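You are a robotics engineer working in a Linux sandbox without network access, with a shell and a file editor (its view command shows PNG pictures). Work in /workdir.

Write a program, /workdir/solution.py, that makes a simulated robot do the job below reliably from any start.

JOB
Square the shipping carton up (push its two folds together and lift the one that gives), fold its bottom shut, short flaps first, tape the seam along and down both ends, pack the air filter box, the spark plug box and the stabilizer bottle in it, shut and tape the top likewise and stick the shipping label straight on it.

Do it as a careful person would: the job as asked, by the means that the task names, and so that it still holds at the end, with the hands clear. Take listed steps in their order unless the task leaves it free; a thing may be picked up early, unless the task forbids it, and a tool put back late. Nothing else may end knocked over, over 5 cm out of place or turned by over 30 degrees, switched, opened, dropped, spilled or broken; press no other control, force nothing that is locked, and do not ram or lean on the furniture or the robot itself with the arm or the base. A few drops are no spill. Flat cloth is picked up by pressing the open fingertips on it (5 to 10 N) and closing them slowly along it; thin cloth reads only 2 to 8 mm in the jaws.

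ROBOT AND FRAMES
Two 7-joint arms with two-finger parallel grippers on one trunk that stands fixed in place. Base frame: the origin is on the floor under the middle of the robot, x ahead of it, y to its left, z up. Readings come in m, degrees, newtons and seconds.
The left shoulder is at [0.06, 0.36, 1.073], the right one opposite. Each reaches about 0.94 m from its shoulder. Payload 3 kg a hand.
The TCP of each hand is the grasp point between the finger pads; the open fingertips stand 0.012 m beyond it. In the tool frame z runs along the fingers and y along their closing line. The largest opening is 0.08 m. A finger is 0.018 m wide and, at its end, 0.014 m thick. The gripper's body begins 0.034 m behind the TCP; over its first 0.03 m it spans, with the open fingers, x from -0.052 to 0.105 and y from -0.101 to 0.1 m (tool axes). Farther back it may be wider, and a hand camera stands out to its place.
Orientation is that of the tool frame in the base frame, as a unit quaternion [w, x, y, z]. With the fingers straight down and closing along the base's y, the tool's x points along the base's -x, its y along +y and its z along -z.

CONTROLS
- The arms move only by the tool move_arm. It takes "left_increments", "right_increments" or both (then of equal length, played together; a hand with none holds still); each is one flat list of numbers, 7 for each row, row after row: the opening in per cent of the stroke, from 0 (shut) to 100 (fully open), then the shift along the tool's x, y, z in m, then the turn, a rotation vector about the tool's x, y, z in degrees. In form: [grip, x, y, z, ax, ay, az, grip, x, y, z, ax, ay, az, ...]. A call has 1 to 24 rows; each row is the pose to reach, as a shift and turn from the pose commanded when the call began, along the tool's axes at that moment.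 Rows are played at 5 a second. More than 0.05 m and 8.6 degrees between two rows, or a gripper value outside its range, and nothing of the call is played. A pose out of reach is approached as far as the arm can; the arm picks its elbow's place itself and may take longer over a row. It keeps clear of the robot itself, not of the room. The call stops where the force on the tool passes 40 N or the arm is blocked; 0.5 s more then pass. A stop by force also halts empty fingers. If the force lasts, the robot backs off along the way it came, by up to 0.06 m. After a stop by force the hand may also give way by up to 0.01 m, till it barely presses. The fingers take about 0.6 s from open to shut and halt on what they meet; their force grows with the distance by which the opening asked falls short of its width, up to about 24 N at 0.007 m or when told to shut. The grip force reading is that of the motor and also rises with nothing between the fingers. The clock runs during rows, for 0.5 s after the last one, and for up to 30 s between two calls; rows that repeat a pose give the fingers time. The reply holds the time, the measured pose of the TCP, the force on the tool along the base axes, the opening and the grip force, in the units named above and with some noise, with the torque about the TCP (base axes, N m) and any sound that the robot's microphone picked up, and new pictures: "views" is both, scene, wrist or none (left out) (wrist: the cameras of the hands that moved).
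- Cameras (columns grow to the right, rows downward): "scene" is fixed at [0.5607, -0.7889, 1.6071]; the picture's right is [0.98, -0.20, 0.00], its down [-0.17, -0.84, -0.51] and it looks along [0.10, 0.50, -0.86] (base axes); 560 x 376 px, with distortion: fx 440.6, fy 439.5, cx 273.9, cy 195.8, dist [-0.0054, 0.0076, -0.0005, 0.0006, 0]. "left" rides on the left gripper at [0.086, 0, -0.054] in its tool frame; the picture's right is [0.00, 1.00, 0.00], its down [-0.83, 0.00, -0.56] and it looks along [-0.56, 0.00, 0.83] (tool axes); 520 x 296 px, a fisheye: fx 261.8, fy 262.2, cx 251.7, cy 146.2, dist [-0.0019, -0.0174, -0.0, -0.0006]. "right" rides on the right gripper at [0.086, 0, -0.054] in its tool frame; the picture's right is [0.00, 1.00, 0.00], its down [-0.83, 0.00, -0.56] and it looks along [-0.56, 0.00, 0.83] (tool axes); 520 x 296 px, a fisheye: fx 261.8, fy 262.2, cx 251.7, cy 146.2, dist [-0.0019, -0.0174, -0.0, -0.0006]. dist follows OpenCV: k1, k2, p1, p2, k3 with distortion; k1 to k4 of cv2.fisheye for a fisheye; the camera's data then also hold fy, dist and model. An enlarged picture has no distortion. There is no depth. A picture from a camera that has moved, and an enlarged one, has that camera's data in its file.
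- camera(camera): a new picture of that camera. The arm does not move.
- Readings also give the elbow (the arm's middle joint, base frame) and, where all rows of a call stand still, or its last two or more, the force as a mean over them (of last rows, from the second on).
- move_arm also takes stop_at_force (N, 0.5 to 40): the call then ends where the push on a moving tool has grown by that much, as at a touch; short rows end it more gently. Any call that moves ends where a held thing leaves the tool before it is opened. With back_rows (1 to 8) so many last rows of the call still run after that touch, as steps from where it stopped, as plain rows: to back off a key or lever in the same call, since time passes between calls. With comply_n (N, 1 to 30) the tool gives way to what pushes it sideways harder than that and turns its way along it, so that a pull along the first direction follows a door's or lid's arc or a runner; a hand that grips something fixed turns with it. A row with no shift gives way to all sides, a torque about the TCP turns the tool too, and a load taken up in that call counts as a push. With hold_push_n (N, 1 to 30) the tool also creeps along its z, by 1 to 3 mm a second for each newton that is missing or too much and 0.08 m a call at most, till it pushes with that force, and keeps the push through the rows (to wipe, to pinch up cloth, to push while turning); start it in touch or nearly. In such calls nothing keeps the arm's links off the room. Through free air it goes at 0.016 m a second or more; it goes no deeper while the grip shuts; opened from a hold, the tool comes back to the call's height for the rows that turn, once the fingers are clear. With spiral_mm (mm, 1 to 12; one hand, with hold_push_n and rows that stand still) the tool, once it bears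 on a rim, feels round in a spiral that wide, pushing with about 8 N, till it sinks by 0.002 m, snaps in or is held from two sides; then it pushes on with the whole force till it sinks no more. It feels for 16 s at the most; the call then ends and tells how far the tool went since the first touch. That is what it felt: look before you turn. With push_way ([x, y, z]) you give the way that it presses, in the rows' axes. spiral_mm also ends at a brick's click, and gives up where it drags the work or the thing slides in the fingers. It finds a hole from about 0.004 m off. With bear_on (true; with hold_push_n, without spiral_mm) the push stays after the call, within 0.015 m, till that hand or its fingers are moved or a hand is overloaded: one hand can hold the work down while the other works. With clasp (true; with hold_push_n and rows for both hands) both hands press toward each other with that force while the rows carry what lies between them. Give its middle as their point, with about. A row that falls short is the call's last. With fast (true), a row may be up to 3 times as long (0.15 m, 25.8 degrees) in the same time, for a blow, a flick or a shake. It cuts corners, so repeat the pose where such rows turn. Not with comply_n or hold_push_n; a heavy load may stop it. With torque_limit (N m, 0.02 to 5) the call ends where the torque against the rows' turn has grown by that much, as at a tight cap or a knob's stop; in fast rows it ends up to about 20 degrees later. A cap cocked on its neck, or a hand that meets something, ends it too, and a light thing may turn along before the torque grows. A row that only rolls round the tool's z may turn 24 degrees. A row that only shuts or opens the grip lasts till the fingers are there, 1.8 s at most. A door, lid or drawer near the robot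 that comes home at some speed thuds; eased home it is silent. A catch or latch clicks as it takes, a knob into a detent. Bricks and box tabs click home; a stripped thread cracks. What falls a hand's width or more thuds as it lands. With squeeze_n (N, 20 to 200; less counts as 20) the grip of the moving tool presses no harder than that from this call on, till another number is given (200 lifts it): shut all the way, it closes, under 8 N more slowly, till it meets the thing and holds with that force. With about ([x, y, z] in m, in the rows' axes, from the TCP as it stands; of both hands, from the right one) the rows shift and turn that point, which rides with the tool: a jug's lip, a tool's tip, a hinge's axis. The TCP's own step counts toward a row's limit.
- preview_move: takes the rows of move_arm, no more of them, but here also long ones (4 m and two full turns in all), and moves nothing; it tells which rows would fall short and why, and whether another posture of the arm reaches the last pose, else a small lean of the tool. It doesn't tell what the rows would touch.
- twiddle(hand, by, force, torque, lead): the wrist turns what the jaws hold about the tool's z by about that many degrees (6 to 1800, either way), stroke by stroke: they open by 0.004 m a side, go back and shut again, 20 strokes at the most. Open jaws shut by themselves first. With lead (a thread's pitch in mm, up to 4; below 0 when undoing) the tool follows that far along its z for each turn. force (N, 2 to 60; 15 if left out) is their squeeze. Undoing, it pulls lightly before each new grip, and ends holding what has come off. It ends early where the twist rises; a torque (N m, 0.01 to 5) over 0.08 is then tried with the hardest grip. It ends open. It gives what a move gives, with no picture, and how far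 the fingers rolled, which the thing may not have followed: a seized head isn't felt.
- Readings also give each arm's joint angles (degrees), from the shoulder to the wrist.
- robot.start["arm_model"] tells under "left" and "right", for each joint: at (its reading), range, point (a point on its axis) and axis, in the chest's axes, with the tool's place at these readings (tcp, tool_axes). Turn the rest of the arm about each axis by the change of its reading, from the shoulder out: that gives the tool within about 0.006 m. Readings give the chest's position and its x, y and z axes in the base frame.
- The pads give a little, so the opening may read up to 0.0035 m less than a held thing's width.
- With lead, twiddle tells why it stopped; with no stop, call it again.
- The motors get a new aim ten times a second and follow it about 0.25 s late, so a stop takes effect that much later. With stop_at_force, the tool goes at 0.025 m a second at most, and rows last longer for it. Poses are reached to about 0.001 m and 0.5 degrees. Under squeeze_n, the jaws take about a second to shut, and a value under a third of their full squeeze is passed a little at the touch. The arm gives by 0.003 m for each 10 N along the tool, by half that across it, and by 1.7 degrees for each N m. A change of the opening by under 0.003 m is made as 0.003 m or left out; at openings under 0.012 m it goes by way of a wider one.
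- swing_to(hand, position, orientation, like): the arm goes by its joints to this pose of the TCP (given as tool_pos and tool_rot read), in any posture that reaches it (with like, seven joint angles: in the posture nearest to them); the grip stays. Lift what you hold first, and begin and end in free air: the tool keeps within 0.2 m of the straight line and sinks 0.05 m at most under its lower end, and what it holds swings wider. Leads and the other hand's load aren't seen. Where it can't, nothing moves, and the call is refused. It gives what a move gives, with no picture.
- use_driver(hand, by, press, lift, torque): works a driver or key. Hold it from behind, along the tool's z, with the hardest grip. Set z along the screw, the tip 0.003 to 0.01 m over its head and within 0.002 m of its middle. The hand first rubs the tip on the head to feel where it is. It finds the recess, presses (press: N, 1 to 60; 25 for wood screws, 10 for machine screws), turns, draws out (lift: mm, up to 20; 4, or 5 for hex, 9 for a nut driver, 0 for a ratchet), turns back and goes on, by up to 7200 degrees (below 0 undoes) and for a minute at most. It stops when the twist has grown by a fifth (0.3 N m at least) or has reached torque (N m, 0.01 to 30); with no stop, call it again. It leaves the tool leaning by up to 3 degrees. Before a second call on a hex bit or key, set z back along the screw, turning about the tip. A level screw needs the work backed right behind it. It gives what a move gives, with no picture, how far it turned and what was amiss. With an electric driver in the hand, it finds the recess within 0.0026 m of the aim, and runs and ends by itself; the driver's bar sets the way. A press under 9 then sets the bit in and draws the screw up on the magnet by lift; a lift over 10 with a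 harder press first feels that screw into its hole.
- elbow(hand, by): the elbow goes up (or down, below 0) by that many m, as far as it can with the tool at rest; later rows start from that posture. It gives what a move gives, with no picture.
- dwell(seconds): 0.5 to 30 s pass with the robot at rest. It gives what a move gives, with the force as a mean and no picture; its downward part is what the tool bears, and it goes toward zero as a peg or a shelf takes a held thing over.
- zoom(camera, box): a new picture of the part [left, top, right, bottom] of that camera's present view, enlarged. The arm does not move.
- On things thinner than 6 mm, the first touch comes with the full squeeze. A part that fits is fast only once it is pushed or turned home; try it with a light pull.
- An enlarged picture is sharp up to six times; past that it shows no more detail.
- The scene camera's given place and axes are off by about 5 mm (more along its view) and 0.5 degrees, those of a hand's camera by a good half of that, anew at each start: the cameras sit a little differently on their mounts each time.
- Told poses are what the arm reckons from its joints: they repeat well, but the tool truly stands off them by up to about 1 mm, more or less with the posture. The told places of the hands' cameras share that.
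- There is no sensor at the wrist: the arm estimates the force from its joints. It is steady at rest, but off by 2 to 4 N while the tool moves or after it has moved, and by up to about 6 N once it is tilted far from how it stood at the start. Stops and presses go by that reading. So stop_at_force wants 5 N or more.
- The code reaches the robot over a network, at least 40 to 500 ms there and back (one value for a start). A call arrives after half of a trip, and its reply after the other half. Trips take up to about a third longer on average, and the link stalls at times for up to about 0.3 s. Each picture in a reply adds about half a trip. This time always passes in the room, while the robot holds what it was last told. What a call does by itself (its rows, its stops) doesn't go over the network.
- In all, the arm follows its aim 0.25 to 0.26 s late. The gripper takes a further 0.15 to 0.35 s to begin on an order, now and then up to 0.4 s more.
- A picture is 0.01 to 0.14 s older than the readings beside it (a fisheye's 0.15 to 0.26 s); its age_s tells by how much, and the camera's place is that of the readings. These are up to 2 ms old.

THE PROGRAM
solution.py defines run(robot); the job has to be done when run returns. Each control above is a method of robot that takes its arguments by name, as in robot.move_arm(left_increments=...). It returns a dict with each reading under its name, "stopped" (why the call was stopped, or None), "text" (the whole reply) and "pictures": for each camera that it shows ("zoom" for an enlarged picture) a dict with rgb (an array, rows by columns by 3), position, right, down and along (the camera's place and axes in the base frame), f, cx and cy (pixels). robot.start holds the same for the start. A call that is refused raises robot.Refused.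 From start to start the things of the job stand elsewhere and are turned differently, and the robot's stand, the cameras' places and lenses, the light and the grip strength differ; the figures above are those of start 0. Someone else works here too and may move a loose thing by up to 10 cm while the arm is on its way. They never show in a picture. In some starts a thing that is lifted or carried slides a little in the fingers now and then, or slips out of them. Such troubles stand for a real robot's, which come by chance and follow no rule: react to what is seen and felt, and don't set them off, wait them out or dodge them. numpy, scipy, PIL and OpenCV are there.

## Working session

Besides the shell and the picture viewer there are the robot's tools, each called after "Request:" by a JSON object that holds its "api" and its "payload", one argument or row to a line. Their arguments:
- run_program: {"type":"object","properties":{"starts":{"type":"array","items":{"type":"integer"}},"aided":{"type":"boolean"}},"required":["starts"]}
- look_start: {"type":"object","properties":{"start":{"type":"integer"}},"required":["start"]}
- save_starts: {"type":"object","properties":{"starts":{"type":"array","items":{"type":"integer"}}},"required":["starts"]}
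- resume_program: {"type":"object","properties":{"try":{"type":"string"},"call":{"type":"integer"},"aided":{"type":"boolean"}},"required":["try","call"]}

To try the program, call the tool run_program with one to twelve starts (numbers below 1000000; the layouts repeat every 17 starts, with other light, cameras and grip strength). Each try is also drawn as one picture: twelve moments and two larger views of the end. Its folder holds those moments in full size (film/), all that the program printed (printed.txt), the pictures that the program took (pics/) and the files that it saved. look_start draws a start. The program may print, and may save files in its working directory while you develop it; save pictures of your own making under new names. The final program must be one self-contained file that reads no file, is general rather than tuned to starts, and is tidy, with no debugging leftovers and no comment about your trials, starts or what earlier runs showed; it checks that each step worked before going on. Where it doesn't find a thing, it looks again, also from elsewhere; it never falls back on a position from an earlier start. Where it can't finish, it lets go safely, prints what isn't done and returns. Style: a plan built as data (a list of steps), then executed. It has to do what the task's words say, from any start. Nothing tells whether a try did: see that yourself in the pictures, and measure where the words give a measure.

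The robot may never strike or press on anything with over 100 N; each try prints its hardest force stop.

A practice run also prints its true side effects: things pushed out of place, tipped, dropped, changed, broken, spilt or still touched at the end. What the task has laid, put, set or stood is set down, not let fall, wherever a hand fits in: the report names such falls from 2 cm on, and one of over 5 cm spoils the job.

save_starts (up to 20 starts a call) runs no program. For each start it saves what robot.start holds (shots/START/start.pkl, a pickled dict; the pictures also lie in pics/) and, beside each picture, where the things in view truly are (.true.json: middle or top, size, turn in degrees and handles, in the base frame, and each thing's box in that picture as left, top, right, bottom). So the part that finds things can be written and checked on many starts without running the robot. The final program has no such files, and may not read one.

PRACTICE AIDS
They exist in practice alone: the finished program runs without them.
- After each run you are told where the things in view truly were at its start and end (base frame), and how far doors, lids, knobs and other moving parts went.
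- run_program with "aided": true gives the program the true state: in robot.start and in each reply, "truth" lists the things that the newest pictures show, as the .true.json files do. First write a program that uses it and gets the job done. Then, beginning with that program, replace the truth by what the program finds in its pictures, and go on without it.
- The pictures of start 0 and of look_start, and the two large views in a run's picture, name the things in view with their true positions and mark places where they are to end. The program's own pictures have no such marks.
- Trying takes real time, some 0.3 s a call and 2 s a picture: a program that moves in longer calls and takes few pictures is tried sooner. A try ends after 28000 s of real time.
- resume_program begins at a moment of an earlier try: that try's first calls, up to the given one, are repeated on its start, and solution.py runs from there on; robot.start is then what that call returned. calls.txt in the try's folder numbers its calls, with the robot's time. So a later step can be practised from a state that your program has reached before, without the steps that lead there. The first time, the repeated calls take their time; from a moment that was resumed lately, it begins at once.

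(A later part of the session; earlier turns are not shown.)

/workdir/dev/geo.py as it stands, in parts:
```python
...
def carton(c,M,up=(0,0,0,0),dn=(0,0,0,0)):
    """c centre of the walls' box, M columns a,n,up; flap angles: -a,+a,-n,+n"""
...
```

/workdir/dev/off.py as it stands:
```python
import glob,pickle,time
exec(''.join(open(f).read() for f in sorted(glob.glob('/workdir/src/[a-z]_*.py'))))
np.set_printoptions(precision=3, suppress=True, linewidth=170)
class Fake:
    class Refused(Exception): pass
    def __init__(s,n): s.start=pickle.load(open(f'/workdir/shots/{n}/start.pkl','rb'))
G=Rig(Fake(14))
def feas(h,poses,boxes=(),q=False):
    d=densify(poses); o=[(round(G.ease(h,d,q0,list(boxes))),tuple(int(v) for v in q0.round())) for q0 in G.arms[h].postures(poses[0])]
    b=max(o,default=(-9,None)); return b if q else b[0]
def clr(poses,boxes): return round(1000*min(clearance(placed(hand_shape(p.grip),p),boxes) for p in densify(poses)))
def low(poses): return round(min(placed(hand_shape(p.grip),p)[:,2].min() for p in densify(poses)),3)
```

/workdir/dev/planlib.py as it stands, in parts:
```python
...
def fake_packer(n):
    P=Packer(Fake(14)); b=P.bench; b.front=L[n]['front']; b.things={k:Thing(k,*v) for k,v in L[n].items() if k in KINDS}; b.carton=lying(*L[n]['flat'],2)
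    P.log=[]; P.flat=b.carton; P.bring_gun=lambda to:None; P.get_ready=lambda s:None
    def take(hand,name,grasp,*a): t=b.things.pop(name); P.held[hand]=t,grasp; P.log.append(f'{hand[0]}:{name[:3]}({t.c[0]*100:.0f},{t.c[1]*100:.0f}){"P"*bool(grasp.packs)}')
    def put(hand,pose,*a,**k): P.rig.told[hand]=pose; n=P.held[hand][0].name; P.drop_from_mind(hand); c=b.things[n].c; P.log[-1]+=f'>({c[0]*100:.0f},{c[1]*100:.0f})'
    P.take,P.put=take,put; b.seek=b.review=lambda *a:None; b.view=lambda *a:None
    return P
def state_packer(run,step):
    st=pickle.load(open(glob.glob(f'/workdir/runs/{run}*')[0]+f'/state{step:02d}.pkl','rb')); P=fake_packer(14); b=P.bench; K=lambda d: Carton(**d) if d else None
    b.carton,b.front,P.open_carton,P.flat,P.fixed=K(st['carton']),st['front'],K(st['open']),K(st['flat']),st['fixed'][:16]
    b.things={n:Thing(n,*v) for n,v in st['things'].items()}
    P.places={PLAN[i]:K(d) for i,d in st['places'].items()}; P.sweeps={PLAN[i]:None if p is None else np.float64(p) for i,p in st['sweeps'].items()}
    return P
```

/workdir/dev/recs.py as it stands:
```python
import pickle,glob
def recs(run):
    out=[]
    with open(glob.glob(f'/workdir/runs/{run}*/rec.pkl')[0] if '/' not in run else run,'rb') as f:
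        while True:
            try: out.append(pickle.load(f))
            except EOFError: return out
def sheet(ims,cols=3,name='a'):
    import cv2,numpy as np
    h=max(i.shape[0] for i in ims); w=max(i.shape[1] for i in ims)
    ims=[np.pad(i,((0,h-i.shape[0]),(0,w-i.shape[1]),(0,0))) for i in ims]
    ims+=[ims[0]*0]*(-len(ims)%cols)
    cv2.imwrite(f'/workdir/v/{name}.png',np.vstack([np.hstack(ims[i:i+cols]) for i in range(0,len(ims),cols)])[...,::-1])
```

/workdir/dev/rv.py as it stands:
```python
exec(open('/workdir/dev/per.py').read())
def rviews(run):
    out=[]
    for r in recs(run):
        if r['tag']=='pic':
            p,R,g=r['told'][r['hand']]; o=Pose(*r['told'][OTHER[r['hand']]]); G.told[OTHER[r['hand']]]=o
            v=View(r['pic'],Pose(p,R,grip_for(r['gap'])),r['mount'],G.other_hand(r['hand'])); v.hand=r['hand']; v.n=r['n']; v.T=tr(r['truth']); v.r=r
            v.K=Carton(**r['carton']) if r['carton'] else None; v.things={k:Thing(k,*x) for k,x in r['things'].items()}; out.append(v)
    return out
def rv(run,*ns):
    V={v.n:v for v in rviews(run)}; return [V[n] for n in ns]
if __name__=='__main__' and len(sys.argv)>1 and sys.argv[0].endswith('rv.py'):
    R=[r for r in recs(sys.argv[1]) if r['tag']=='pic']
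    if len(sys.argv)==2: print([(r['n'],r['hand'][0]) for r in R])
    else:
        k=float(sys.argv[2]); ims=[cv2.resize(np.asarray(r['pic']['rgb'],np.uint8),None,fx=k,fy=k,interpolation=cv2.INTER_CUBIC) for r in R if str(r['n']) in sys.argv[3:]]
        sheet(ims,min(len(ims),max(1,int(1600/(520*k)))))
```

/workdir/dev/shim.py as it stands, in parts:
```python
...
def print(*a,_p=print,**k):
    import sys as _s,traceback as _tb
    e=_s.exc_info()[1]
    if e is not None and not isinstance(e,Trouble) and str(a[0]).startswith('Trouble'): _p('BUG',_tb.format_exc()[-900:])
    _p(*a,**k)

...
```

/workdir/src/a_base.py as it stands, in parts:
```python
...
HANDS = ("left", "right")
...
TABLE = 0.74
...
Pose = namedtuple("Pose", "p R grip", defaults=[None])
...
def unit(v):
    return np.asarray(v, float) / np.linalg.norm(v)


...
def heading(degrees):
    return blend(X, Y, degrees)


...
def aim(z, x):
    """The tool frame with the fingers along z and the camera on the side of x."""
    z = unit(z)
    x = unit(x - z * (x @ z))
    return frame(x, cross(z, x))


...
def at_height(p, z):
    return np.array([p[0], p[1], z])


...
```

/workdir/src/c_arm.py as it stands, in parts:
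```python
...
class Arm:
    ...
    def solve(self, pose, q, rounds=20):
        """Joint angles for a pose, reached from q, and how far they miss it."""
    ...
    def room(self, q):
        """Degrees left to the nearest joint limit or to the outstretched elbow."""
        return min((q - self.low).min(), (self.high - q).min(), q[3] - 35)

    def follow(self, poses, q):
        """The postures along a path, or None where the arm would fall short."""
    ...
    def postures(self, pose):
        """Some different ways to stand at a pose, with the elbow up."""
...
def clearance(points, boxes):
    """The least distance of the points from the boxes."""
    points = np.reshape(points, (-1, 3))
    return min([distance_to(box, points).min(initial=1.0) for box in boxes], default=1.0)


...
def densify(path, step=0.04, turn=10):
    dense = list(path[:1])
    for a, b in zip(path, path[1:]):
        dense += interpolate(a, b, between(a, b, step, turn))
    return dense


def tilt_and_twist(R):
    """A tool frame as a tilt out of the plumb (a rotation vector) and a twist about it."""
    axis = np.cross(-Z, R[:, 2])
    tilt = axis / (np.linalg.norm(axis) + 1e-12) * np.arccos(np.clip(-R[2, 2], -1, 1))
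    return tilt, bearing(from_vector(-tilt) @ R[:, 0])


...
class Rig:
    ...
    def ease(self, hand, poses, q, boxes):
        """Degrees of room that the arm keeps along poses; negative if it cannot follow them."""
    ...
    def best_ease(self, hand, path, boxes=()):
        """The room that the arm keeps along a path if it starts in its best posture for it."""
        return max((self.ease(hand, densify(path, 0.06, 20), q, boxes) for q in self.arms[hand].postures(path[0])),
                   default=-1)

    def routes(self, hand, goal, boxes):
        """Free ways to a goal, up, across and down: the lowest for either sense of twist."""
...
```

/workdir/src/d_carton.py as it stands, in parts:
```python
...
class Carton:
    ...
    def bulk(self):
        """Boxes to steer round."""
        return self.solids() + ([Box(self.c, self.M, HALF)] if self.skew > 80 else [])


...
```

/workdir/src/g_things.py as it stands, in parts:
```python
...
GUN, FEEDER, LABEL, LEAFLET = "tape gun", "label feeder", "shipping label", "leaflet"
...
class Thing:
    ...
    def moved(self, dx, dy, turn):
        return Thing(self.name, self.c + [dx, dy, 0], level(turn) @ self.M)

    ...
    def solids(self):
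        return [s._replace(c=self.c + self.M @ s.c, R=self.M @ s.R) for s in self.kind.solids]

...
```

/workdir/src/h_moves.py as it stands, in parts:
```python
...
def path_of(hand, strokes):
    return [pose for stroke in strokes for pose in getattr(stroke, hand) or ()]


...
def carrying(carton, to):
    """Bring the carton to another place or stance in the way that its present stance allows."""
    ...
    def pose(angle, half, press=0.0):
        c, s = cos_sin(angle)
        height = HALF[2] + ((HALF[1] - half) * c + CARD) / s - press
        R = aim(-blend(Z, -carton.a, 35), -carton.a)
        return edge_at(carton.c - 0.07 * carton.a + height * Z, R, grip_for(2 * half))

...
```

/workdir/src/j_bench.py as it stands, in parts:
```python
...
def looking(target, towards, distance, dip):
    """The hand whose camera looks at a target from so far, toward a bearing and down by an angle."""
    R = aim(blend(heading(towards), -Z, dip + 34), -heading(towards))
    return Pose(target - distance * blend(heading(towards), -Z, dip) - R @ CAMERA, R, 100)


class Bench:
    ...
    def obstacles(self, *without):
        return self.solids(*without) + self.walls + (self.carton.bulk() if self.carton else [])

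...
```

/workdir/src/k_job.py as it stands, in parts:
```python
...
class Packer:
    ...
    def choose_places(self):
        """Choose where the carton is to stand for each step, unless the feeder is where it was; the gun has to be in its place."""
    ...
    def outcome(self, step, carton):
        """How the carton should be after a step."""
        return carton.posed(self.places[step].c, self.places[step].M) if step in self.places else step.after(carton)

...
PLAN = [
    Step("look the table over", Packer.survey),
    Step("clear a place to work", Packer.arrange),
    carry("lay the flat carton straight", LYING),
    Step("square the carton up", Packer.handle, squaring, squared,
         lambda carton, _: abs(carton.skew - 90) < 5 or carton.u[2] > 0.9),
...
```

View /workdir/runs/099_start56/film/11_230s.png

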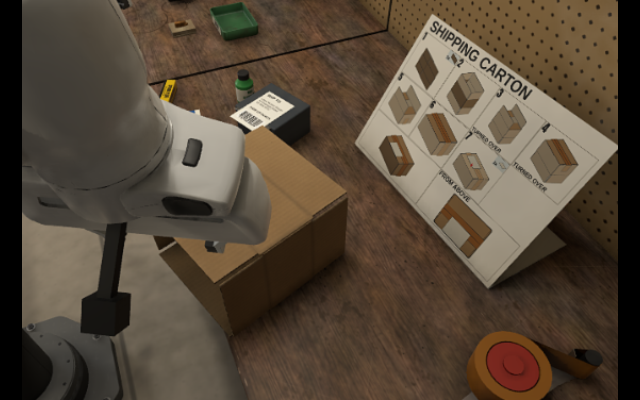

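```bash
cd /workdir && tail -12 runs/099_start56/trace.txt | cut -c1-250; cat dev/per.py | head -40; cat dev/shim.py
```

```text
77 217.7 move | l [ 0.4959 -0.0512  1.1166] F[0 2 0] g80.0/0 q[ 68   1 -25 114   5  54 -20] | r [ 0.4951 -0.4853  1.1161] F[-1  0  1] g80.0/0 q[  9 -22 -27 134   2  64 -77]
78 219.4 move | l [ 0.4959 -0.0512  1.1166] F[0 2 0] g80.0/0 q[ 68   1 -25 114   5  54 -20] | r [ 0.4956 -0.4845  1.1173] F[-2  0  1] g80.0/0 q[  9 -22 -27 133   2  64 -77]
79 219.4 came | l [ 0.4959 -0.0512  1.1166] F[0 2 0] g80.0/0 q[ 68   1 -25 114   5  54 -20] | r [ 0.4956 -0.4845  1.1173] F[-2  0  1] g80.0/0 q[  9 -22 -27 133   2  64 -77]
80 219.4 came | l [ 0.4959 -0.0512  1.1166] F[0 2 0] g80.0/0 q[ 68   1 -25 114   5  54 -20] | r [ 0.4956 -0.4845  1.1173] F[-2  0  1] g80.0/0 q[  9 -22 -27 133   2  64 -77]
81 222.6 move | l [ 0.4955 -0.0524  1.1163] F[0 2 1] g80.0/0 q[ 68   1 -25 113   5  54 -20] | r [ 0.4957 -0.4847  1.1172] F[-2  0  0] g80.0/0 q[  9 -22 -27 133   2  64 -77]
82 224.3 move | l [ 0.4955 -0.0523  1.1163] F[-1  2  1] g80.0/0 q[ 68   1 -25 113   5  54 -20] | r [ 0.4955 -0.485   1.1159] F[-2  0  0] g80.0/0 q[  9 -22 -27 134   2  63 -76]
83 224.3 came | l [ 0.4955 -0.0523  1.1163] F[-1  2  1] g80.0/0 q[ 68   1 -25 113   5  54 -20] | r [ 0.4955 -0.485   1.1159] F[-2  0  0] g80.0/0 q[  9 -22 -27 134   2  63 -76]
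84 224.3 came | l [ 0.4955 -0.0523  1.1163] F[-1  2  1] g80.0/0 q[ 68   1 -25 113   5  54 -20] | r [ 0.4955 -0.485   1.1159] F[-2  0  0] g80.0/0 q[  9 -22 -27 134   2  63 -76]
85 227.5 move | l [ 0.4955 -0.0523  1.1164] F[-1  2  1] g80.0/0 q[ 68   1 -25 113   5  54 -20] | r [ 0.4955 -0.4851  1.1159] F[-2  0  0] g80.0/0 q[  9 -22 -27 134   2  63 -76]
86 229.2 move | l [ 0.4955 -0.0523  1.1163] F[-1  2  1] g80.0/0 q[ 68   1 -25 113   5  54 -20] | r [ 0.4955 -0.4851  1.1171] F[-1  0  0] g80.0/0 q[  9 -22 -27 134   2  63 -77]
87 229.2 came | l [ 0.4955 -0.0523  1.1163] F[-1  2  1] g80.0/0 q[ 68   1 -25 113   5  54 -20] | r [ 0.4955 -0.4851  1.1171] F[-1  0  0] g80.0/0 q[  9 -22 -27 134   2  63 -77]
88 229.2 came | l [ 0.4955 -0.0523  1.1163] F[-1  2  1] g80.0/0 q[ 68   1 -25 113   5  54 -20] | r [ 0.4955 -0.4851  1.1171] F[-1  0  0] g80.0/0 q[  9 -22 -27 134   2  63 -77]
import sys; sys.path.insert(0,'/workdir/dev')
exec(open('/workdir/dev/off.py').read())
from recs import recs,sheet
def tr(t):
    if not t: return {}
    return {x['name'].replace('shipping carton ',''):x for x in (t['things'] if isinstance(t,dict) else t)}
def survey_views(run):
    M={h:np.zeros(6) for h in HANDS}; V=[]; T={}
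    for r in recs(run):
        if r['tag']=='pic':
            p,R,g=r['told'][r['hand']]; v=View(r['pic'],Pose(p,R,grip_for(r['gap'])),M[r['hand']]); v.hand=r['hand']; V.append(v); T.update(tr(r['truth']))
    return V,M,T
def draw(v,solids,k=1,mask=False,spacing=0.004):
    im=np.clip(v.rgb*(210/np.percentile(v.rgb,97)),0,255).astype(np.uint8)
    if mask: im[~v.usable]//=2
    if k!=1: im=cv2.resize(im,None,fx=k,fy=k,interpolation=cv2.INTER_CUBIC)
    if solids:
        P=v.outline(solids,spacing)[2]
        for u,w in (v.project(P)+.5)*k-.5: cv2.circle(im,(int(round(u)),int(round(w))),0 if k<2 else 1,(0,255,255),-1)
    return im
def calibrated(run):
    V,M,T=survey_views(run); t=T['shipping carton']; K=lying(np.array(t['centre'])+0.075*heading(t['yaw']),t['yaw'],2)
    def model(q):
        M['left'][:]=q[3:9]; M['right'][:]=q[9:]; return K.moved(*q[:3]).solids()
    q=fit(V,model,[0]*15,[.02,.02,5]+([.003]*3+[.0055]*3)*2,reaches=(9,7,5,3,2,2),noise=4); model(q)
    return V,T,K.moved(*q[:3])
import pickle as _pk, base64 as _b64, time as _time
np.set_printoptions(precision=4, suppress=True, linewidth=200)
TRUTH={}; FRESH={}; S=dict(n=0,rig=None,pic=None)
def log(*a):
    with open('log.txt','a') as f: print(f"[{S['n']} {S['rig'].reading['clock']:.0f}s]" if S['rig'] else '',*a,file=f)
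def record(tag,**kw):
    with open('rec.pkl','ab') as f: f.write(_pk.dumps(dict(tag=tag,n=S['n'],**kw)))
def mm(v): return np.round(np.asarray(v,float)*1000,1)
def cst(k): return dict(c=k.c,M=k.M,flaps=k.flaps,far_flaps=k.far_flaps,skew=k.skew) if k else None
def tst(d): return {n:(t.c,t.M) for n,t in d.items()}
def _take(r):
    t=r.get('truth')
    if t:
        if isinstance(t,dict): t=t.get('things',[])
        FRESH.clear(); FRESH.update({x['name'].replace('shipping carton ',''):x for x in t}); TRUTH.update(FRESH)
def wrap_method(cls,name):
    old=getattr(cls,name)
    def deco(f): setattr(cls,name,lambda self,*a,**k: f(old,self,*a,**k))
    return deco
@wrap_method(Rig,'call')
def _(old,self,control,**a):
    S['rig']=self; r=old(self,control,**a); S['n']+=1; _take(r)
    for l in r['text'].splitlines():
        if l.startswith('heard'): log('   **',l)
    if r.get('stopped'): log('   STOP',r['stopped'],[self.force(h).round() for h in HANDS])
    if control=='swing_to': log('   swing',a['hand'],np.round(a['like']),'->',self.joints(a['hand']).round())
    if control=='camera': S['pic']=r['pictures'][a['camera']]
    with open('trace.txt','a') as f:
        print(S['n'],f"{self.reading['clock']:.1f}",control[:4],*(f"| {h[0]} {self.pose(h).p.round(4)} F{self.force(h).round().astype(int)} g{self.gap(h)*1000:.1f}/{self.reading[h+'_grasp_force']:.0f} q{self.joints(h).round().astype(int)}" for h in HANDS),file=f)
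    return r
def show(g,tag=''):
    log(tag,*(f" | {h[0]} e{np.round((g.pose(h).p-g.told[h].p)*1000)} {g.miss(h)[1]:.1f} F{g.force(h).round(0)} g{g.gap(h)*1000:.1f} q{g.joints(h).round().astype(int)}" for h in HANDS))
@wrap_method(Bench,'view')
def _(old,self,hand,*a,**k):
    v=old(self,hand,*a,**k); g=self.rig
    record('pic',hand=hand,pic={k:(np.asarray(x) if k=='rgb' else x) for k,x in S['pic'].items()},told={h:(*g.pose(h)[:2],g.told[h].grip) for h in HANDS},gap=g.gap(hand),truth=[dict(t) for t in FRESH.values()],
           mount=self.mounts[hand].copy(),carton=cst(self.carton),things=tst(self.things))
    return v
def carton_error(k):
    W=np.array([s.c for s in k.solids()[:4]]); T=[np.array(FRESH[n]['centre']) for n in ('shipping carton','back wall','left wall','right wall') if n in FRESH]
    o=f"c{k.c.round(4)} a{k.a.round(2)} yaw{k.yaw:.1f} u{k.u.round(1)} skew{k.skew:.0f} fl{k.flaps.round()}"
    if T:
        E=np.array([W[np.linalg.norm(W-t,axis=1).argmin()]-t for t in T]); o+=f" ERR{mm(E.mean(0))} max{mm(np.linalg.norm(E,axis=1).max())}"
        if 'shipping carton' in FRESH: o+=f" tyaw{FRESH['shipping carton']['yaw']} tilt{FRESH['shipping carton']['tilt']}"
    return o+' '+' '.join(f"{''.join(w[0] for w in n.split())}={t['now']:.0f}" for n,t in sorted(FRESH.items()) if 'now' in t)
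def thing_error(t):
    n={GUN:'red tape gun',FEEDER:'shipping label'}.get(t.name,t.name); x=FRESH.get(n)
    return f"{t.name} c{t.c.round(4)} yaw{bearing(t.M[:,0]):.0f}"+(f" ERR{mm(t.c-x['centre'])} tyaw{x['yaw']} tilt{x['tilt']}" if x and 'centre' in x else '')
_fc=fitted_carton
def fitted_carton(views,carton,*a,**k):
    r=_fc(views,carton,*a,**k); S.setdefault('sh',[]).append(round(float(r[0]),2)); return r
@wrap_method(Bench,'look')
def _(old,self,*g,**k):
    record('look',guesses=[cst(x) for x in g]); S['sh']=[]
    try: return old(self,*g,**k)
    finally: log('   look',S['sh'][:1],max(S['sh'],default=0),len(S['sh']),carton_error(self.carton))
@wrap_method(Bench,'seek')
def _(old,self,name,*a,**k):
    n=S['n']; old(self,name,*a,**k)
    if S['n']>n or name in self.doubted: log('   sought','PACKED'*(name in self.packed),thing_error(self.things.get(name) or self.packed[name]))
@wrap_method(Bench,'survey')
def _(old,self):
    old(self); FRESH.update(TRUTH); log('   flat',carton_error(self.carton),'front',round(self.front,3),'wall',round(self.walls[0].c[1]+.105,3)); [log('     ',thing_error(t)) for t in self.things.values()]; log('   mounts',self.mounts)
@wrap_method(Bench,'confirm')
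def _(old,self,name,views,*a,**k):
    before=self.things[name].c; r=old(self,name,views,*a,**k); t=self.things[name]
    log('   confirm',r,f"{t.likeness([v.behind(self.obstacles(name)) for v in views]):.2f} moved{mm(t.c-before)}",thing_error(t)); return r
@wrap_method(Packer,'take')
def _(old,self,hand,name,*a,**k):
    log('   take',hand,name); old(self,hand,name,*a,**k); log('   taken gap',mm(self.rig.gap(hand)),self.rig.reading[hand+'_grasp_force'])
@wrap_method(Packer,'recover')
def _(old,self,*a): log('   recover'); old(self,*a)
_Trouble_init=Trouble.__init__
def _ti(self,*a): _Trouble_init(self,*a); log('   TROUBLE',*a)
Trouble.__init__=_ti
@wrap_method(Packer,'accomplish')
def _(old,self,step):
    i=PLAN.index(step); b=self.bench; S['rig']=self.rig
    log(f'== {i} {step.goal}  cpu{_time.process_time():.0f}')
    st=dict(n=S['n'],i=i,mounts=b.mounts,carton=cst(b.carton),front=b.front,walls=[tuple(w) for w in b.walls],things=tst(b.things),packed=tst(b.packed),told={h:tuple(p) for h,p in self.rig.told.items()},
        places={PLAN.index(s):cst(k) for s,k in self.places.items()},sweeps={PLAN.index(s):None if p is None else np.float32(p) for s,p in self.sweeps.items()},flat=cst(self.flat),fixed=self.fixed,open=cst(self.open_carton),
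        guns=tst(dict(h=self.gun_home,p=self.gun_place)) if self.gun_home else None)
    _pk.dump(st,open(f'state{i:02d}.pkl','wb'))
    if i>=STOP_AT: raise SystemExit
    return old(self,step)
STATE=None; STOP_AT=99
def restored(robot):
    P=Packer(robot); S['rig']=P.rig; _take(robot.start)
    if not STATE: return P,0
    import zlib; st=_pk.loads(zlib.decompress(_b64.b64decode(STATE))); b=P.bench; S['n']=st['n']; K=lambda d: Carton(**d) if d else None
    for h in HANDS: b.mounts[h][:]=st['mounts'][h]; P.rig.told[h]=Pose(*st['told'][h])
    b.carton,b.front,P.open_carton=K(st['carton']),st['front'],K(st['open'])
    b.walls=[Box(*w) for w in st['walls']] if 'walls' in st else [block([0.6,-0.908-0.105,1.0],UPRIGHT,1.0,0.1,1.0)]
    b.things={n:Thing(n,*v) for n,v in st['things'].items()}; b.packed={n:Thing(n,*v) for n,v in st['packed'].items()}
    P.places={PLAN[i]:K(d) for i,d in st['places'].items()}; P.sweeps={PLAN[i]:None if p is None else np.float64(p) for i,p in st['sweeps'].items()}
    P.flat=K(st.get('flat',st['carton'])); P.fixed=st['fixed'][:16] if np.ndim(st['fixed']) else np.inf
    P.gun_home,P.gun_place=[Thing(GUN,*st['guns'][k]) for k in 'hp'] if st.get('guns') else [b.things[GUN]]*2
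    return P,st['i']
def run(robot):
    P,i=restored(robot)
    try: P.work(PLAN[i:])
    except SystemExit: pass

@wrap_method(Packer,'feel')
def _(old,self,*a,**k):
    r=old(self,*a,**k); log('   feel',mm(r[0]),round(r[1],1),'gap',mm(self.rig.gap('right'))); return r

_sg=seen_gun_grasp
def seen_gun_grasp(v,p):
    r=_sg(v,p); g=compose(p,inverse(r)); t=FRESH.get('red tape gun')
    log('   gun slide',mm(r.p-GUN_GRASP.p),'turn',np.degrees(to_vector(r.R@GUN_GRASP.R.T)).round(1),t and (mm(g.p-t['centre']),t['tilt'])); return r

def print(*a,_p=print,**k):
    import sys as _s,traceback as _tb
    e=_s.exc_info()[1]
    if e is not None and not isinstance(e,Trouble) and str(a[0]).startswith('Trouble'): _p('BUG',_tb.format_exc()[-900:])
    _p(*a,**k)

_ss=seen_slide
def seen_slide(v,p,name,g):
    r=_ss(v,p,name,g); log('   in jaws',name,mm(r[0]),round(angle_between(r[1].pose.R,g.pose.R))); return r
```

```bash
cd /workdir && cat dev/off.py; cat > /tmp/t56.py <<'E'
exec(open('/workdir/dev/planlib.py').read())
P=state_packer('099_start56',4); b=P.bench; rig=P.rig
for s,k in P.places.items(): print(s.goal,k.c.round(3),round(k.yaw))
step=PLAN[4]; carton=b.carton; to=P.outcome(step,carton); strokes=carrying(carton,to)
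for hand in HANDS:
    path=path_of(hand,strokes); arm=rig.arms[hand]
    print(hand,'best_ease free',rig.best_ease(hand,path),'boxes',rig.best_ease(hand,path,b.obstacles()), 'things only',rig.best_ease(hand,path,b.solids()))
    for q in arm.postures(path[0]):
        ps=arm.follow(densify(path),q)
        if ps is None: print('  cannot',q.round()); continue
        links=np.vstack([arm.links(q) for q in ps])
        print('  ',q.round(),'room',round(min(arm.room(q) for q in ps)),{n:round(clearance(links,t.solids()),3) for n,t in b.things.items()},'carton',round(clearance(links,carton.bulk()),3),'z',round(links[:,2].min()-TABLE,3))
E
python3 /tmp/t56.py
```

```text
import glob,pickle,time
exec(''.join(open(f).read() for f in sorted(glob.glob('/workdir/src/[a-z]_*.py'))))
np.set_printoptions(precision=3, suppress=True, linewidth=170)
class Fake:
    class Refused(Exception): pass
    def __init__(s,n): s.start=pickle.load(open(f'/workdir/shots/{n}/start.pkl','rb'))
G=Rig(Fake(14))
def feas(h,poses,boxes=(),q=False):
    d=densify(poses); o=[(round(G.ease(h,d,q0,list(boxes))),tuple(int(v) for v in q0.round())) for q0 in G.arms[h].postures(poses[0])]
    b=max(o,default=(-9,None)); return b if q else b[0]
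def clr(poses,boxes): return round(1000*min(clearance(placed(hand_shape(p.grip),p),boxes) for p in densify(poses)))
def low(poses): return round(min(placed(hand_shape(p.grip),p)[:,2].min() for p in densify(poses)),3)
lay the flat carton straight [ 0.62  -0.28   0.746] -75
stand it bottom up [ 0.62  -0.36   0.866] -90
turn the carton to fold the long bottom flaps [ 0.67  -0.25   0.866] 0
tip it on one end [ 0.63  -0.32   0.853] 0
stand it on its bottom [ 0.65  -0.25   0.792] -90
turn the carton for packing [ 0.67  -0.22   0.792] 5
turn the carton to fold the short top flaps [ 0.64  -0.29   0.792] -85
turn the carton to fold the long top flaps [ 0.65  -0.27   0.792] 0
left best_ease free 19.62959404404981 boxes 19.62959404404981 things only 19.62959404404981
   [ -1.  54.  42. 110. 145.  46. -68.] room 20 {'leaflet': np.float64(0.312), 'label feeder': np.float64(0.105), 'tape gun': np.float64(0.599), 'air filter box': np.float64(0.13), 'stabilizer bottle': np.float64(0.205), 'spark plug box': np.float64(0.199)} carton 0.089 z 0.123
  cannot [-20.  79.  64. 105. 141.  29. -94.]
right best_ease free 35.01800999875631 boxes 35.01800999875631 things only 35.01800999875631
   [-17.  56.  -9.  83.  65. 107. -22.] room 33 {'leaflet': np.float64(0.337), 'label feeder': np.float64(0.536), 'tape gun': np.float64(0.132), 'air filter box': np.float64(0.605), 'stabilizer bottle': np.float64(0.728), 'spark plug box': np.float64(0.768)} carton 0.187 z 0.139
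   [-30.  56.   8.  84.  54.  99. -18.] room 34 {'leaflet': np.float64(0.337), 'label feeder': np.float64(0.536), 'tape gun': np.float64(0.132), 'air filter box': np.float64(0.605), 'stabilizer bottle': np.float64(0.728), 'spark plug box': np.float64(0.778)} carton 0.194 z 0.139
   [-45.  60.  29.  85.  40.  90. -11.] room 35 {'leaflet': np.float64(0.337), 'label feeder': np.float64(0.536), 'tape gun': np.float64(0.132), 'air filter box': np.float64(0.605), 'stabilizer bottle': np.float64(0.728), 'spark plug box': np.float64(0.778)} carton 0.199 z 0.139
   [-67.  80.  60.  88.   8.  80.   7.] room 21 {'leaflet': np.float64(0.337), 'label feeder': np.float64(0.536), 'tape gun': np.float64(0.132), 'air filter box': np.float64(0.605), 'stabilizer bottle': np.float64(0.728), 'spark plug box': np.float64(0.778)} carton 0.194 z 0.139
   [ -5.  59. -26.  82.  76. 115. -24.] room 32 {'leaflet': np.float64(0.337), 'label feeder': np.float64(0.536), 'tape gun': np.float64(0.132), 'air filter box': np.float64(0.598), 'stabilizer bottle': np.float64(0.728), 'spark plug box': np.float64(0.744)} carton 0.179 z 0.139
```

```bash
cd /workdir && cat > /tmp/t56.py <<'E'
exec(open('/workdir/dev/planlib.py').read())
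P=state_packer('099_start56',4); b=P.bench; rig=P.rig
step=PLAN[4]; carton=b.carton; to=P.outcome(step,carton); strokes=carrying(carton,to)
hand='left'; path=path_of(hand,strokes); arm=rig.arms[hand]; goal=path[0]; boxes=b.obstacles(); after=densify(path)
print(arm.low,arm.high, goal.p, goal.R[:,2])
def raised(pose, z, inward=0.0, plumb=False):
    p = pose.p + inward * unit(at_height(arm.shoulder - pose.p, 0))
    R = aim(-Z, heading(tilt_and_twist(pose.R)[1])) if plumb else pose.R
    return Pose(at_height(p, max(z, p[2])), R, pose.grip)
for plumb in False,True:
    rest = [raised(goal, 1.1, 0.08, plumb), raised(goal, 1.0), goal]
    for q in arm.postures(rest[0]):
        print(plumb,q.round(),rig.ease(hand,densify(rest)+after,q,boxes),rig.ease(hand,densify(rest),q,boxes))
        ps=arm.follow(densify(rest),q)
        if ps: print('     ->',ps[-1].round())
    for q in arm.postures(goal):
        ps=arm.follow(densify(rest[::-1]),q)
        print(' back',q.round(),ps and ps[-1].round(),ps and rig.ease(hand,densify(rest)+after,ps[-1],boxes))
rig.told['left']=Pose(np.array([0.4955,-0.0523,1.1163]),looking(carton.c,-60,.48,44).R,100)
rig.told['right']=Pose(np.array([0.4955,-0.485,1.1163]),looking(carton.c,60,.48,44).R,100)
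for r in rig.routes(hand,goal,boxes):
    d=densify([rig.told[hand]]+r); q=np.array([68,1,-25,113,5,54,-20.])
    for i,p in enumerate(d+after):
        q,m=arm.solve(p,q)
        if i%4==0 or m>.002: print(i,len(d),q.round(),round(m,4))
        if m>.002: break
E
python3 /tmp/t56.py; grep -c "swing left" runs/09[349]_*/log.txt | tr '\n' ' '
```

```text
[-164.  -99. -164.    6. -164.  -33. -209.] [164.  99. 164. 174. 164. 179. 119.] [ 0.562 -0.133  0.843] [ 0.482 -0.871 -0.097]
False [  0.  -1.  41. 131. 148.  40. -30.] -1 13.574671656454882
     -> [-11.  64.  53. 108. 142.  39. -79.]
False [-15.  -1.  56. 132. 148.  40. -30.] -1 13.58615193332679
     -> [-11.  64.  53. 108. 142.  39. -79.]
False [-42.  -6.  83. 132. 148.  42. -26.] -1 1.1805599658765118
     -> [-114.  -45.  154.  115.  163.   66.  -30.]
False [-69.   1. 110. 131. 148.  39. -32.] -1 1.1805599658750339
     -> [-114.  -45.  154.  115.  163.   66.  -30.]
False [ 87.  -1. -45. 131. 148.  39. -31.] -1 12.569229912459804
     -> [-10.  63.  53. 108. 142.  39. -78.]
False [ 57.  -0. -16. 131. 148.  39. -31.] -1 12.927314132979916
     -> [-11.  63.  53. 108. 142.  39. -78.]
 back [ -1.  54.  42. 110. 145.  46. -68.] [ -3.  -1.  44. 131. 148.  40. -30.] -1
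 back [-20.  79.  64. 105. 141.  29. -94.] [ -3.  -1.  44. 131. 148.  40. -30.] -1
True [ 91.  19. -53.  98.  16.  71.  99.] -1 12.334648999934018
     -> [-10.  62.  52. 108. 143.  40. -77.]
True [-73. -63.  81.  94.  62.  96.  74.] -1 1.1805599658757728
     -> [-114.  -45.  154.  115.  163.   66.  -30.]
True [-81. -23. 117.  98.  22.  73.  95.] -1 1.1805599658746075
     -> [-114.  -45.  154.  115.  163.   66.  -30.]
 back [ -1.  54.  42. 110. 145.  46. -68.] [ 91.  19. -53.  98.  16.  71.  99.] -1
 back [-20.  79.  64. 105. 141.  29. -94.] [ 91.  19. -53.  98.  16.  71.  99.] -1
0 25 [ 68.   1. -25. 114.   5.  54. -20.] 0.0
4 25 [ 68.   1. -25. 121.  13.  36.  -8.] 0.0
8 25 [ 67.   6. -21. 126.  44.  16.  -9.] 0.0
12 25 [ 60.  14. -12. 118. 104.  12. -41.] 0.0
16 25 [ 57.  20. -14. 116. 140.  28. -51.] 0.0001
20 25 [ 12.  31.  30. 115. 151.  41. -57.] 0.0005
24 25 [-11.  63.  53. 108. 142.  39. -78.] 0.0002
28 25 [-11.  67.  60. 101. 144.  27. -75.] 0.0002
32 25 [ -9.  80.  80.  84. 115.  -6. -32.] 0.0001
34 25 [  2.  94.  91.  52. 146. -28. -66.] 0.0027
0 38 [ 68.   1. -25. 114.   5.  54. -20.] 0.0
4 38 [ 67.   1. -25. 119.   9.  43. -45.] 0.0
8 38 [ 67.   2. -24. 124.  19.  29. -81.] 0.0
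12 38 [  64.    6.  -19.  126.   39.   17. -127.] 0.0
16 38 [  55.   10.   -7.  123.   73.   10. -187.] 0.0003
20 38 [ -15.   31.   64.  131.   16.  -17. -181.] 0.0001
24 38 [  -6.   37.   49.  129.  -14.  -30. -186.] 0.0014
25 38 [  -4.   38.   46.  128.  -18.  -32. -190.] 0.0069
runs/093_start36/log.txt:4 runs/093_start37/log.txt:4 runs/093_start38/log.txt:5 runs/093_start39/log.txt:2 runs/093_start40/log.txt:1 runs/093_start41/log.txt:3 runs/093_start42/log.txt:3 runs/093_start43/log.txt:2 runs/094_start44/log.txt:5 runs/094_start45/log.txt:1 runs/094_start46/log.txt:4 runs/094_start47/log.txt:2 runs/094_start48/log.txt:6 runs/094_start49/log.txt:4 runs/094_start50/log.txt:1 runs/094_start51/log.txt:3 runs/099_start52/log.txt:2 runs/099_start53/log.txt:3 runs/099_start54/log.txt:3 runs/099_start55/log.txt:4 runs/099_start56/log.txt:0 runs/099_start57/log.txt:3 runs/099_start62/log.txt:1 runs/099_start65/log.txt:3 
```

```bash
cd /workdir && cat dev/plantest.py; cat > /tmp/t56.py <<'E'
exec(open('/workdir/dev/planlib.py').read())
P=state_packer('099_start56',4); b=P.bench; rig=P.rig
step=PLAN[4]; carton=b.carton; to=P.outcome(step,carton)
def above(hand,path):
    return rig.best_ease(hand,[Pose(at_height(path[0].p,1.0),*path[0][1:])]+path)
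for dx,dy,turn in [(0,0,0),(0,.04,0),(0,.09,0),(0,.09,15),(0,0,15),(.04,.09,0),(.04,0,0),(.04,.09,15),(0,.13,0)]:
    t=to.moved(dx,dy,turn); s=carrying(carton,t)
    print(dx,dy,turn,[(round(rig.best_ease(h,path_of(h,s))),round(above(h,path_of(h,s))),round(rig.ease(h,densify([Pose(at_height(path_of(h,s)[0].p,1.0),*path_of(h,s)[0][1:])]+path_of(h,s)),rig.arms[h].postures(Pose(at_height(path_of(h,s)[0].p,1.0),*path_of(h,s)[0][1:]))[0],[]))) for h in HANDS])
E
python3 /tmp/t56.py
```

```text
exec(open('/workdir/dev/planlib.py').read())
for n in map(int,sys.argv[1:]):
    t0=time.time(); P=fake_packer(n); b=P.bench
    b.review=lambda v: [b.packed.__setitem__(k,b.things.pop(k)) for k in list(b.things) if k in GOODS and np.linalg.norm((b.things[k].c-b.carton.c)[:2])<.1 and b.carton.skew>80]
    try:
        P.arrange(None); P.log.append('|')
        for s in PLAN[2:]:
            if s.action is Packer.pack: P.pack(s)
            elif s.strokes and s.action is Packer.handle or s.action is Packer.tape:
                if s.action is Packer.tape:
                    K=b.carton; g=compose(b.things[GUN].pose,GUN_GRASP); P.log.append(f"[tape({K.c[0]*100:.0f},{K.c[1]*100:.0f},{K.yaw:.0f}) ease{P.rig.best_ease('right',path_of('right',taping(K,K))):.0f} gun{P.rig.arms['right'].stretch(g.p,g.R[:,2]):.3f}/{P.rig.best_ease('right',[shifted(g,.07*Z),g]):.0f}]")
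                P.bench.carton=P.outcome(s,P.bench.carton)
            if len(P.sweeps)>1: P.sweeps.pop(s,None)
    except Trouble as e: P.log.append('!!!'+str(e))
    print(n,f'{time.time()-t0:.0f}s',*P.log,flush=True)
0 0 0 [(20, -1, -1), (35, 35, 33)]
0 0.04 0 [(20, -1, -1), (42, 42, 41)]
0 0.09 0 [(20, -1, -1), (46, 44, 42)]
0 0.09 15 [(16, 15, 16), (18, 18, 14)]
0 0 15 [(17, 17, 16), (-1, -1, -1)]
0.04 0.09 0 [(20, 18, 16), (38, 38, 37)]
0.04 0 0 [(17, 17, 16), (20, 20, 17)]
0.04 0.09 15 [(17, 18, 16), (-1, -1, -1)]
0 0.13 0 [(20, -1, -1), (47, 44, 42)]
```

```bash
cd /workdir && cat > dev/easetest.py <<'E'
exec(open('/workdir/dev/planlib.py').read())
def from_above(rig,hand,path,boxes):
    return rig.best_ease(hand,[Pose(at_height(path[0].p,max(1.0,path[0].p[2])),*path[0][1:])]+path,boxes)
def check(P,tag):
    b=P.bench; out=[]; t0=time.time(); P.choose_places(); t=time.time()-t0
    for i,s in enumerate(PLAN):
        if s.strokes:
            to=P.outcome(s,b.carton); st=s.strokes(b.carton,to)
            e=min(from_above(P.rig,h,path_of(h,st),b.solids(*GOODS)+b.carton.bulk()) for h in HANDS if path_of(h,st))
            out.append(f'{i}:{e:.0f}' if e<9 else ''); b.carton=to
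    print(tag,f'{t:.0f}s',*filter(None,out),flush=True)
for a in sys.argv[1:]:
    n,*d=a.split(','); P=fake_packer(int(n))
    if d: P.bench.things[FEEDER]=P.bench.things[FEEDER].moved(float(d[0]),float(d[1]),0)
    check(P,a+str(P.bench.things[FEEDER].c[:2].round(2)))
E
(python3 dev/easetest.py 0 1 2 3 4 5 6 7 8 > /tmp/e1.txt 2>&1 &  python3 dev/easetest.py 9 10 11 12 13 14 15 16 > /tmp/e2.txt 2>&1; wait); cat /tmp/e1.txt /tmp/e2.txt; grep -n "feeder" runs/099_start56/printed.txt | head; python3 - <<'E'
import json,glob
for f in sorted(glob.glob('/workdir/shots/5/pics/*scene*.true.json')):
    for t in (lambda d: d['things'] if isinstance(d,dict) else d)(json.load(open(f))):
        if 'label' in t['name'] or 'feeder' in t['name']: print(t['name'],t.get('centre'),t.get('yaw'))
E
```

```text
0[ 0.72 -0.08] 29s
1[0.87 0.07] 16s
2[0.84 0.06] 20s
3[0.9  0.07] 6s
4[ 0.82 -0.07] 10s 8:8
5[0.75 0.01] 20s
6[0.85 0.07] 16s
7[ 0.88 -0.01] 19s
8[0.91 0.04] 6s
9[0.79 0.02] 11s
10[ 0.85 -0.03] 13s
11[0.85 0.11] 5s
12[0.84 0.04] 17s
13[0.9  0.08] 16s
14[0.86 0.03] 18s
15[ 0.79 -0.08] 12s
16[0.85 0.02] 17s
shipping label [0.748, 0.011, 0.815] -66.0
label feeder [0.772, 0.021, 0.777] -66.0
```

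```bash
cd /workdir && grep -n -A22 "== 23" runs/099_start57/log.txt | cut -c1-230; n=$(grep -m1 "STOP" runs/099_start57/log.txt | sed 's/\[\([0-9]*\) .*/\1/'); echo $n; grep -h STOP runs/099_start*/log.txt | cut -c1-200
```

```text
117:[421 1031s] == 23 lay the label on the top  cpu77
118-[425 1037s]    sought  label feeder c[0.8492 0.0754 0.815 ] yaw-0
119-[430 1052s]    STOP stopped in row 4 (left hand): the force on the tool passed its limit at 40 N (the readings are from after the stop); the commanded pose is now the measured one [array([1., 1., 1.]), array([-2.,  0.,  1.])]
120-[430 1052s]    TROUBLE the left arm stopped short (stopped in row 4 (left hand): the force on the tool passed its limit at 40 N (the readings are from after the stop); the commanded pose is now the measured one)
121-[430 1052s]    recover
122-[439 1072s]    look [0.64] 0.64 1 c[ 0.6588 -0.2317  0.7922] a[1.   0.09 0.  ] yaw5.4 u[0. 0. 1.] skew90 fl[90. 90. 90. 90.] 
123-[443 1079s]    sought  label feeder c[0.8482 0.0755 0.815 ] yaw-0
124-[461 1142s]    swing left [ 32.   3.   5. 115.   5.  51. -26.] -> [ 35.   3.   2. 115.   6.  51. -26.]
125-[463 1142s]    look [0.62] 0.62 1 c[ 0.6587 -0.2319  0.7922] a[1.   0.09 0.  ] yaw5.2 u[0. 0. 1.] skew90 fl[90. 90. 90. 90.] 
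126-[463 1142s] == 24 press the label down  cpu82
127-[471 1168s]    look [0.63] 0.63 1 c[ 0.6589 -0.2318  0.7922] a[1.   0.09 0.  ] yaw5.1 u[0. 0. 1.] skew90 fl[90. 90. 90. 90.] 
128-[471 1168s] == 25 put the tape gun back  cpu84
129-[471 1168s] == 26 take the hands away  cpu84
430
[132 404s]    STOP stopped in row 6 (right hand): the held thing left the tool; the commanded pose is now the measured one [array([-2.,  0., -1.]), array([ 0.,  2., -1.])]
[429 1251s]    STOP stopped in row 5 (right hand): the force on the tool changed by as much as was asked; the commanded pose now lies on the row's line, as far along as the tool got [array([ 2., -1., 
[430 1052s]    STOP stopped in row 4 (left hand): the force on the tool passed its limit at 40 N (the readings are from after the stop); the commanded pose is now the measured one [array([1., 1., 1.])
[131 372s]    STOP stopped in row 5 (right hand): the held thing left the tool; the commanded pose is now the measured one [array([-3., -1.,  0.]), array([-0.,  0., -2.])]
```

```bash
cd /workdir && awk '$1>=424 && $1<=434' runs/099_start57/trace.txt | cut -c1-200; awk '$1>=443 && $1<=448' runs/099_start57/trace.txt | cut -c1-110; ls runs/099_start57/film; grep -n -i -E "side effect|pushed|out of place|hardest" runs/099_start57/printed.txt | head
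```

```text
424 1037.2 move | l [0.7204 0.0622 1.0287] F[0 1 0] g80.0/0 q[ 32  33 -10  78   5  67  27] | r [ 0.6074 -0.6063  1.0284] F[-2  0  1] g80.0/0 q[-28  10   4 112   1  56 -31]
425 1037.2 came | l [0.7204 0.0622 1.0287] F[0 1 0] g80.0/0 q[ 32  33 -10  78   5  67  27] | r [ 0.6074 -0.6063  1.0284] F[-2  0  1] g80.0/0 q[-28  10   4 112   1  56 -31]
426 1042.5 move | l [0.7362 0.0697 0.9201] F[0 1 0] g31.9/0 q[ 23  34  -1 103 -38  18 -83] | r [ 0.6074 -0.6063  1.0284] F[ 0 -1  0] g80.0/0 q[-28  10   4 112   1  56 -31]
427 1047.3 move | l [0.7507 0.074  0.8229] F[1 0 0] g31.9/0 q[  46   52  -29   88 -128   11 -108] | r [ 0.6073 -0.6064  1.0283] F[-2  0  1] g80.0/0 q[-28  10   4 112   1  56 -31]
428 1048.2 move | l [0.7502 0.0761 0.823 ] F[1 0 0] g31.9/0 q[  46   52  -29   88 -128   11 -108] | r [ 0.6073 -0.6064  1.0283] F[-2  0  1] g80.0/0 q[-28  10   4 112   1  56 -31]
429 1051.2 move | l [0.8026 0.076  0.8231] F[1 1 0] g31.9/0 q[  42   61  -32   75 -115    4 -119] | r [ 0.6073 -0.6063  1.0284] F[-2  0  1] g80.0/0 q[-28  10   4 112   1  56 -31]
430 1052.5 move | l [0.8041 0.0756 0.8317] F[1 1 1] g0.4/38 q[  42   60  -33   75 -113    4 -120] | r [ 0.6073 -0.6064  1.0284] F[-2  0  1] g80.0/0 q[-28  10   4 112   1  56 -31]
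431 1054.3 move | l [0.8042 0.0757 0.8311] F[2 1 0] g20.4/0 q[  42   60  -33   75 -113    4 -120] | r [ 0.6073 -0.6064  1.0284] F[-2  0  1] g80.0/0 q[-28  10   4 112   1  56 -31]
432 1056.6 move | l [0.7701 0.0758 0.8918] F[ 2  0 -1] g20.4/0 q[  49   49  -36   87 -116    4 -119] | r [ 0.6073 -0.6064  1.0284] F[-2  0  1] g80.0/0 q[-28  10   4 112   1  56 -31]
433 1058.2 move | l [0.7702 0.0759 0.8919] F[ 2  0 -1] g20.4/0 q[  49   49  -36   87 -116    4 -119] | r [ 0.6073 -0.6064  1.0284] F[-2  0  1] g80.0/0 q[-28  10   4 112   1  56 -31]
434 1060.6 move | l [0.7702 0.0759 0.8919] F[ 2  0 -1] g20.4/0 q[  49   49  -36   87 -116    4 -119] | r [ 0.6055 -0.6064  1.1086] F[-1 -2 -2] g80.0/0 q[-28   6   3 105   1  67 -31]
443 1078.6 came | l [0.7214 0.0633 1.0288] F[0 1 1] g79.9/0 q[ 39  35 -20  77  11  68  24] | r [ 0.5336 -0.448
444 1083.9 move | l [0.7367 0.0705 0.9197] F[ 0  1 -1] g32.4/0 q[ 32  34 -10 104 -27  16 -90] | r [ 0.5337 -0.
445 1088.7 move | l [0.7496 0.0765 0.8226] F[ 1  0 -1] g32.4/0 q[  74   89  -78   96  -47  -29 -142] | r [ 0.5
446 1091.6 move | l [0.8017 0.076  0.8235] F[ 1 -1  0] g32.4/0 q[  61   80  -66   84  -49  -19 -153] | r [ 0.5
447 1094.6 move | l [0.8016 0.0755 0.8323] F[ 0 -2  0] g0.4/36 q[  61   79  -66   84  -50  -19 -153] | r [ 0.5
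448 1099.6 move | l [0.7001 0.0764 0.9238] F[0 0 0] g0.4/36 q[  83   70  -78  113  -50  -27 -155] | r [ 0.5337
00_0s.png
01_69s.png
02_97s.png
03_144s.png
04_210s.png
05_298s.png
06_369s.png
07_512s.png
08_707s.png
09_925s.png
10_1028s.png
11_1177s.png
```

```bash
cd /workdir && python3 dev/rv.py 099_start57 1.5 424 425 442 443 && echo ok
```

```text
ok
```

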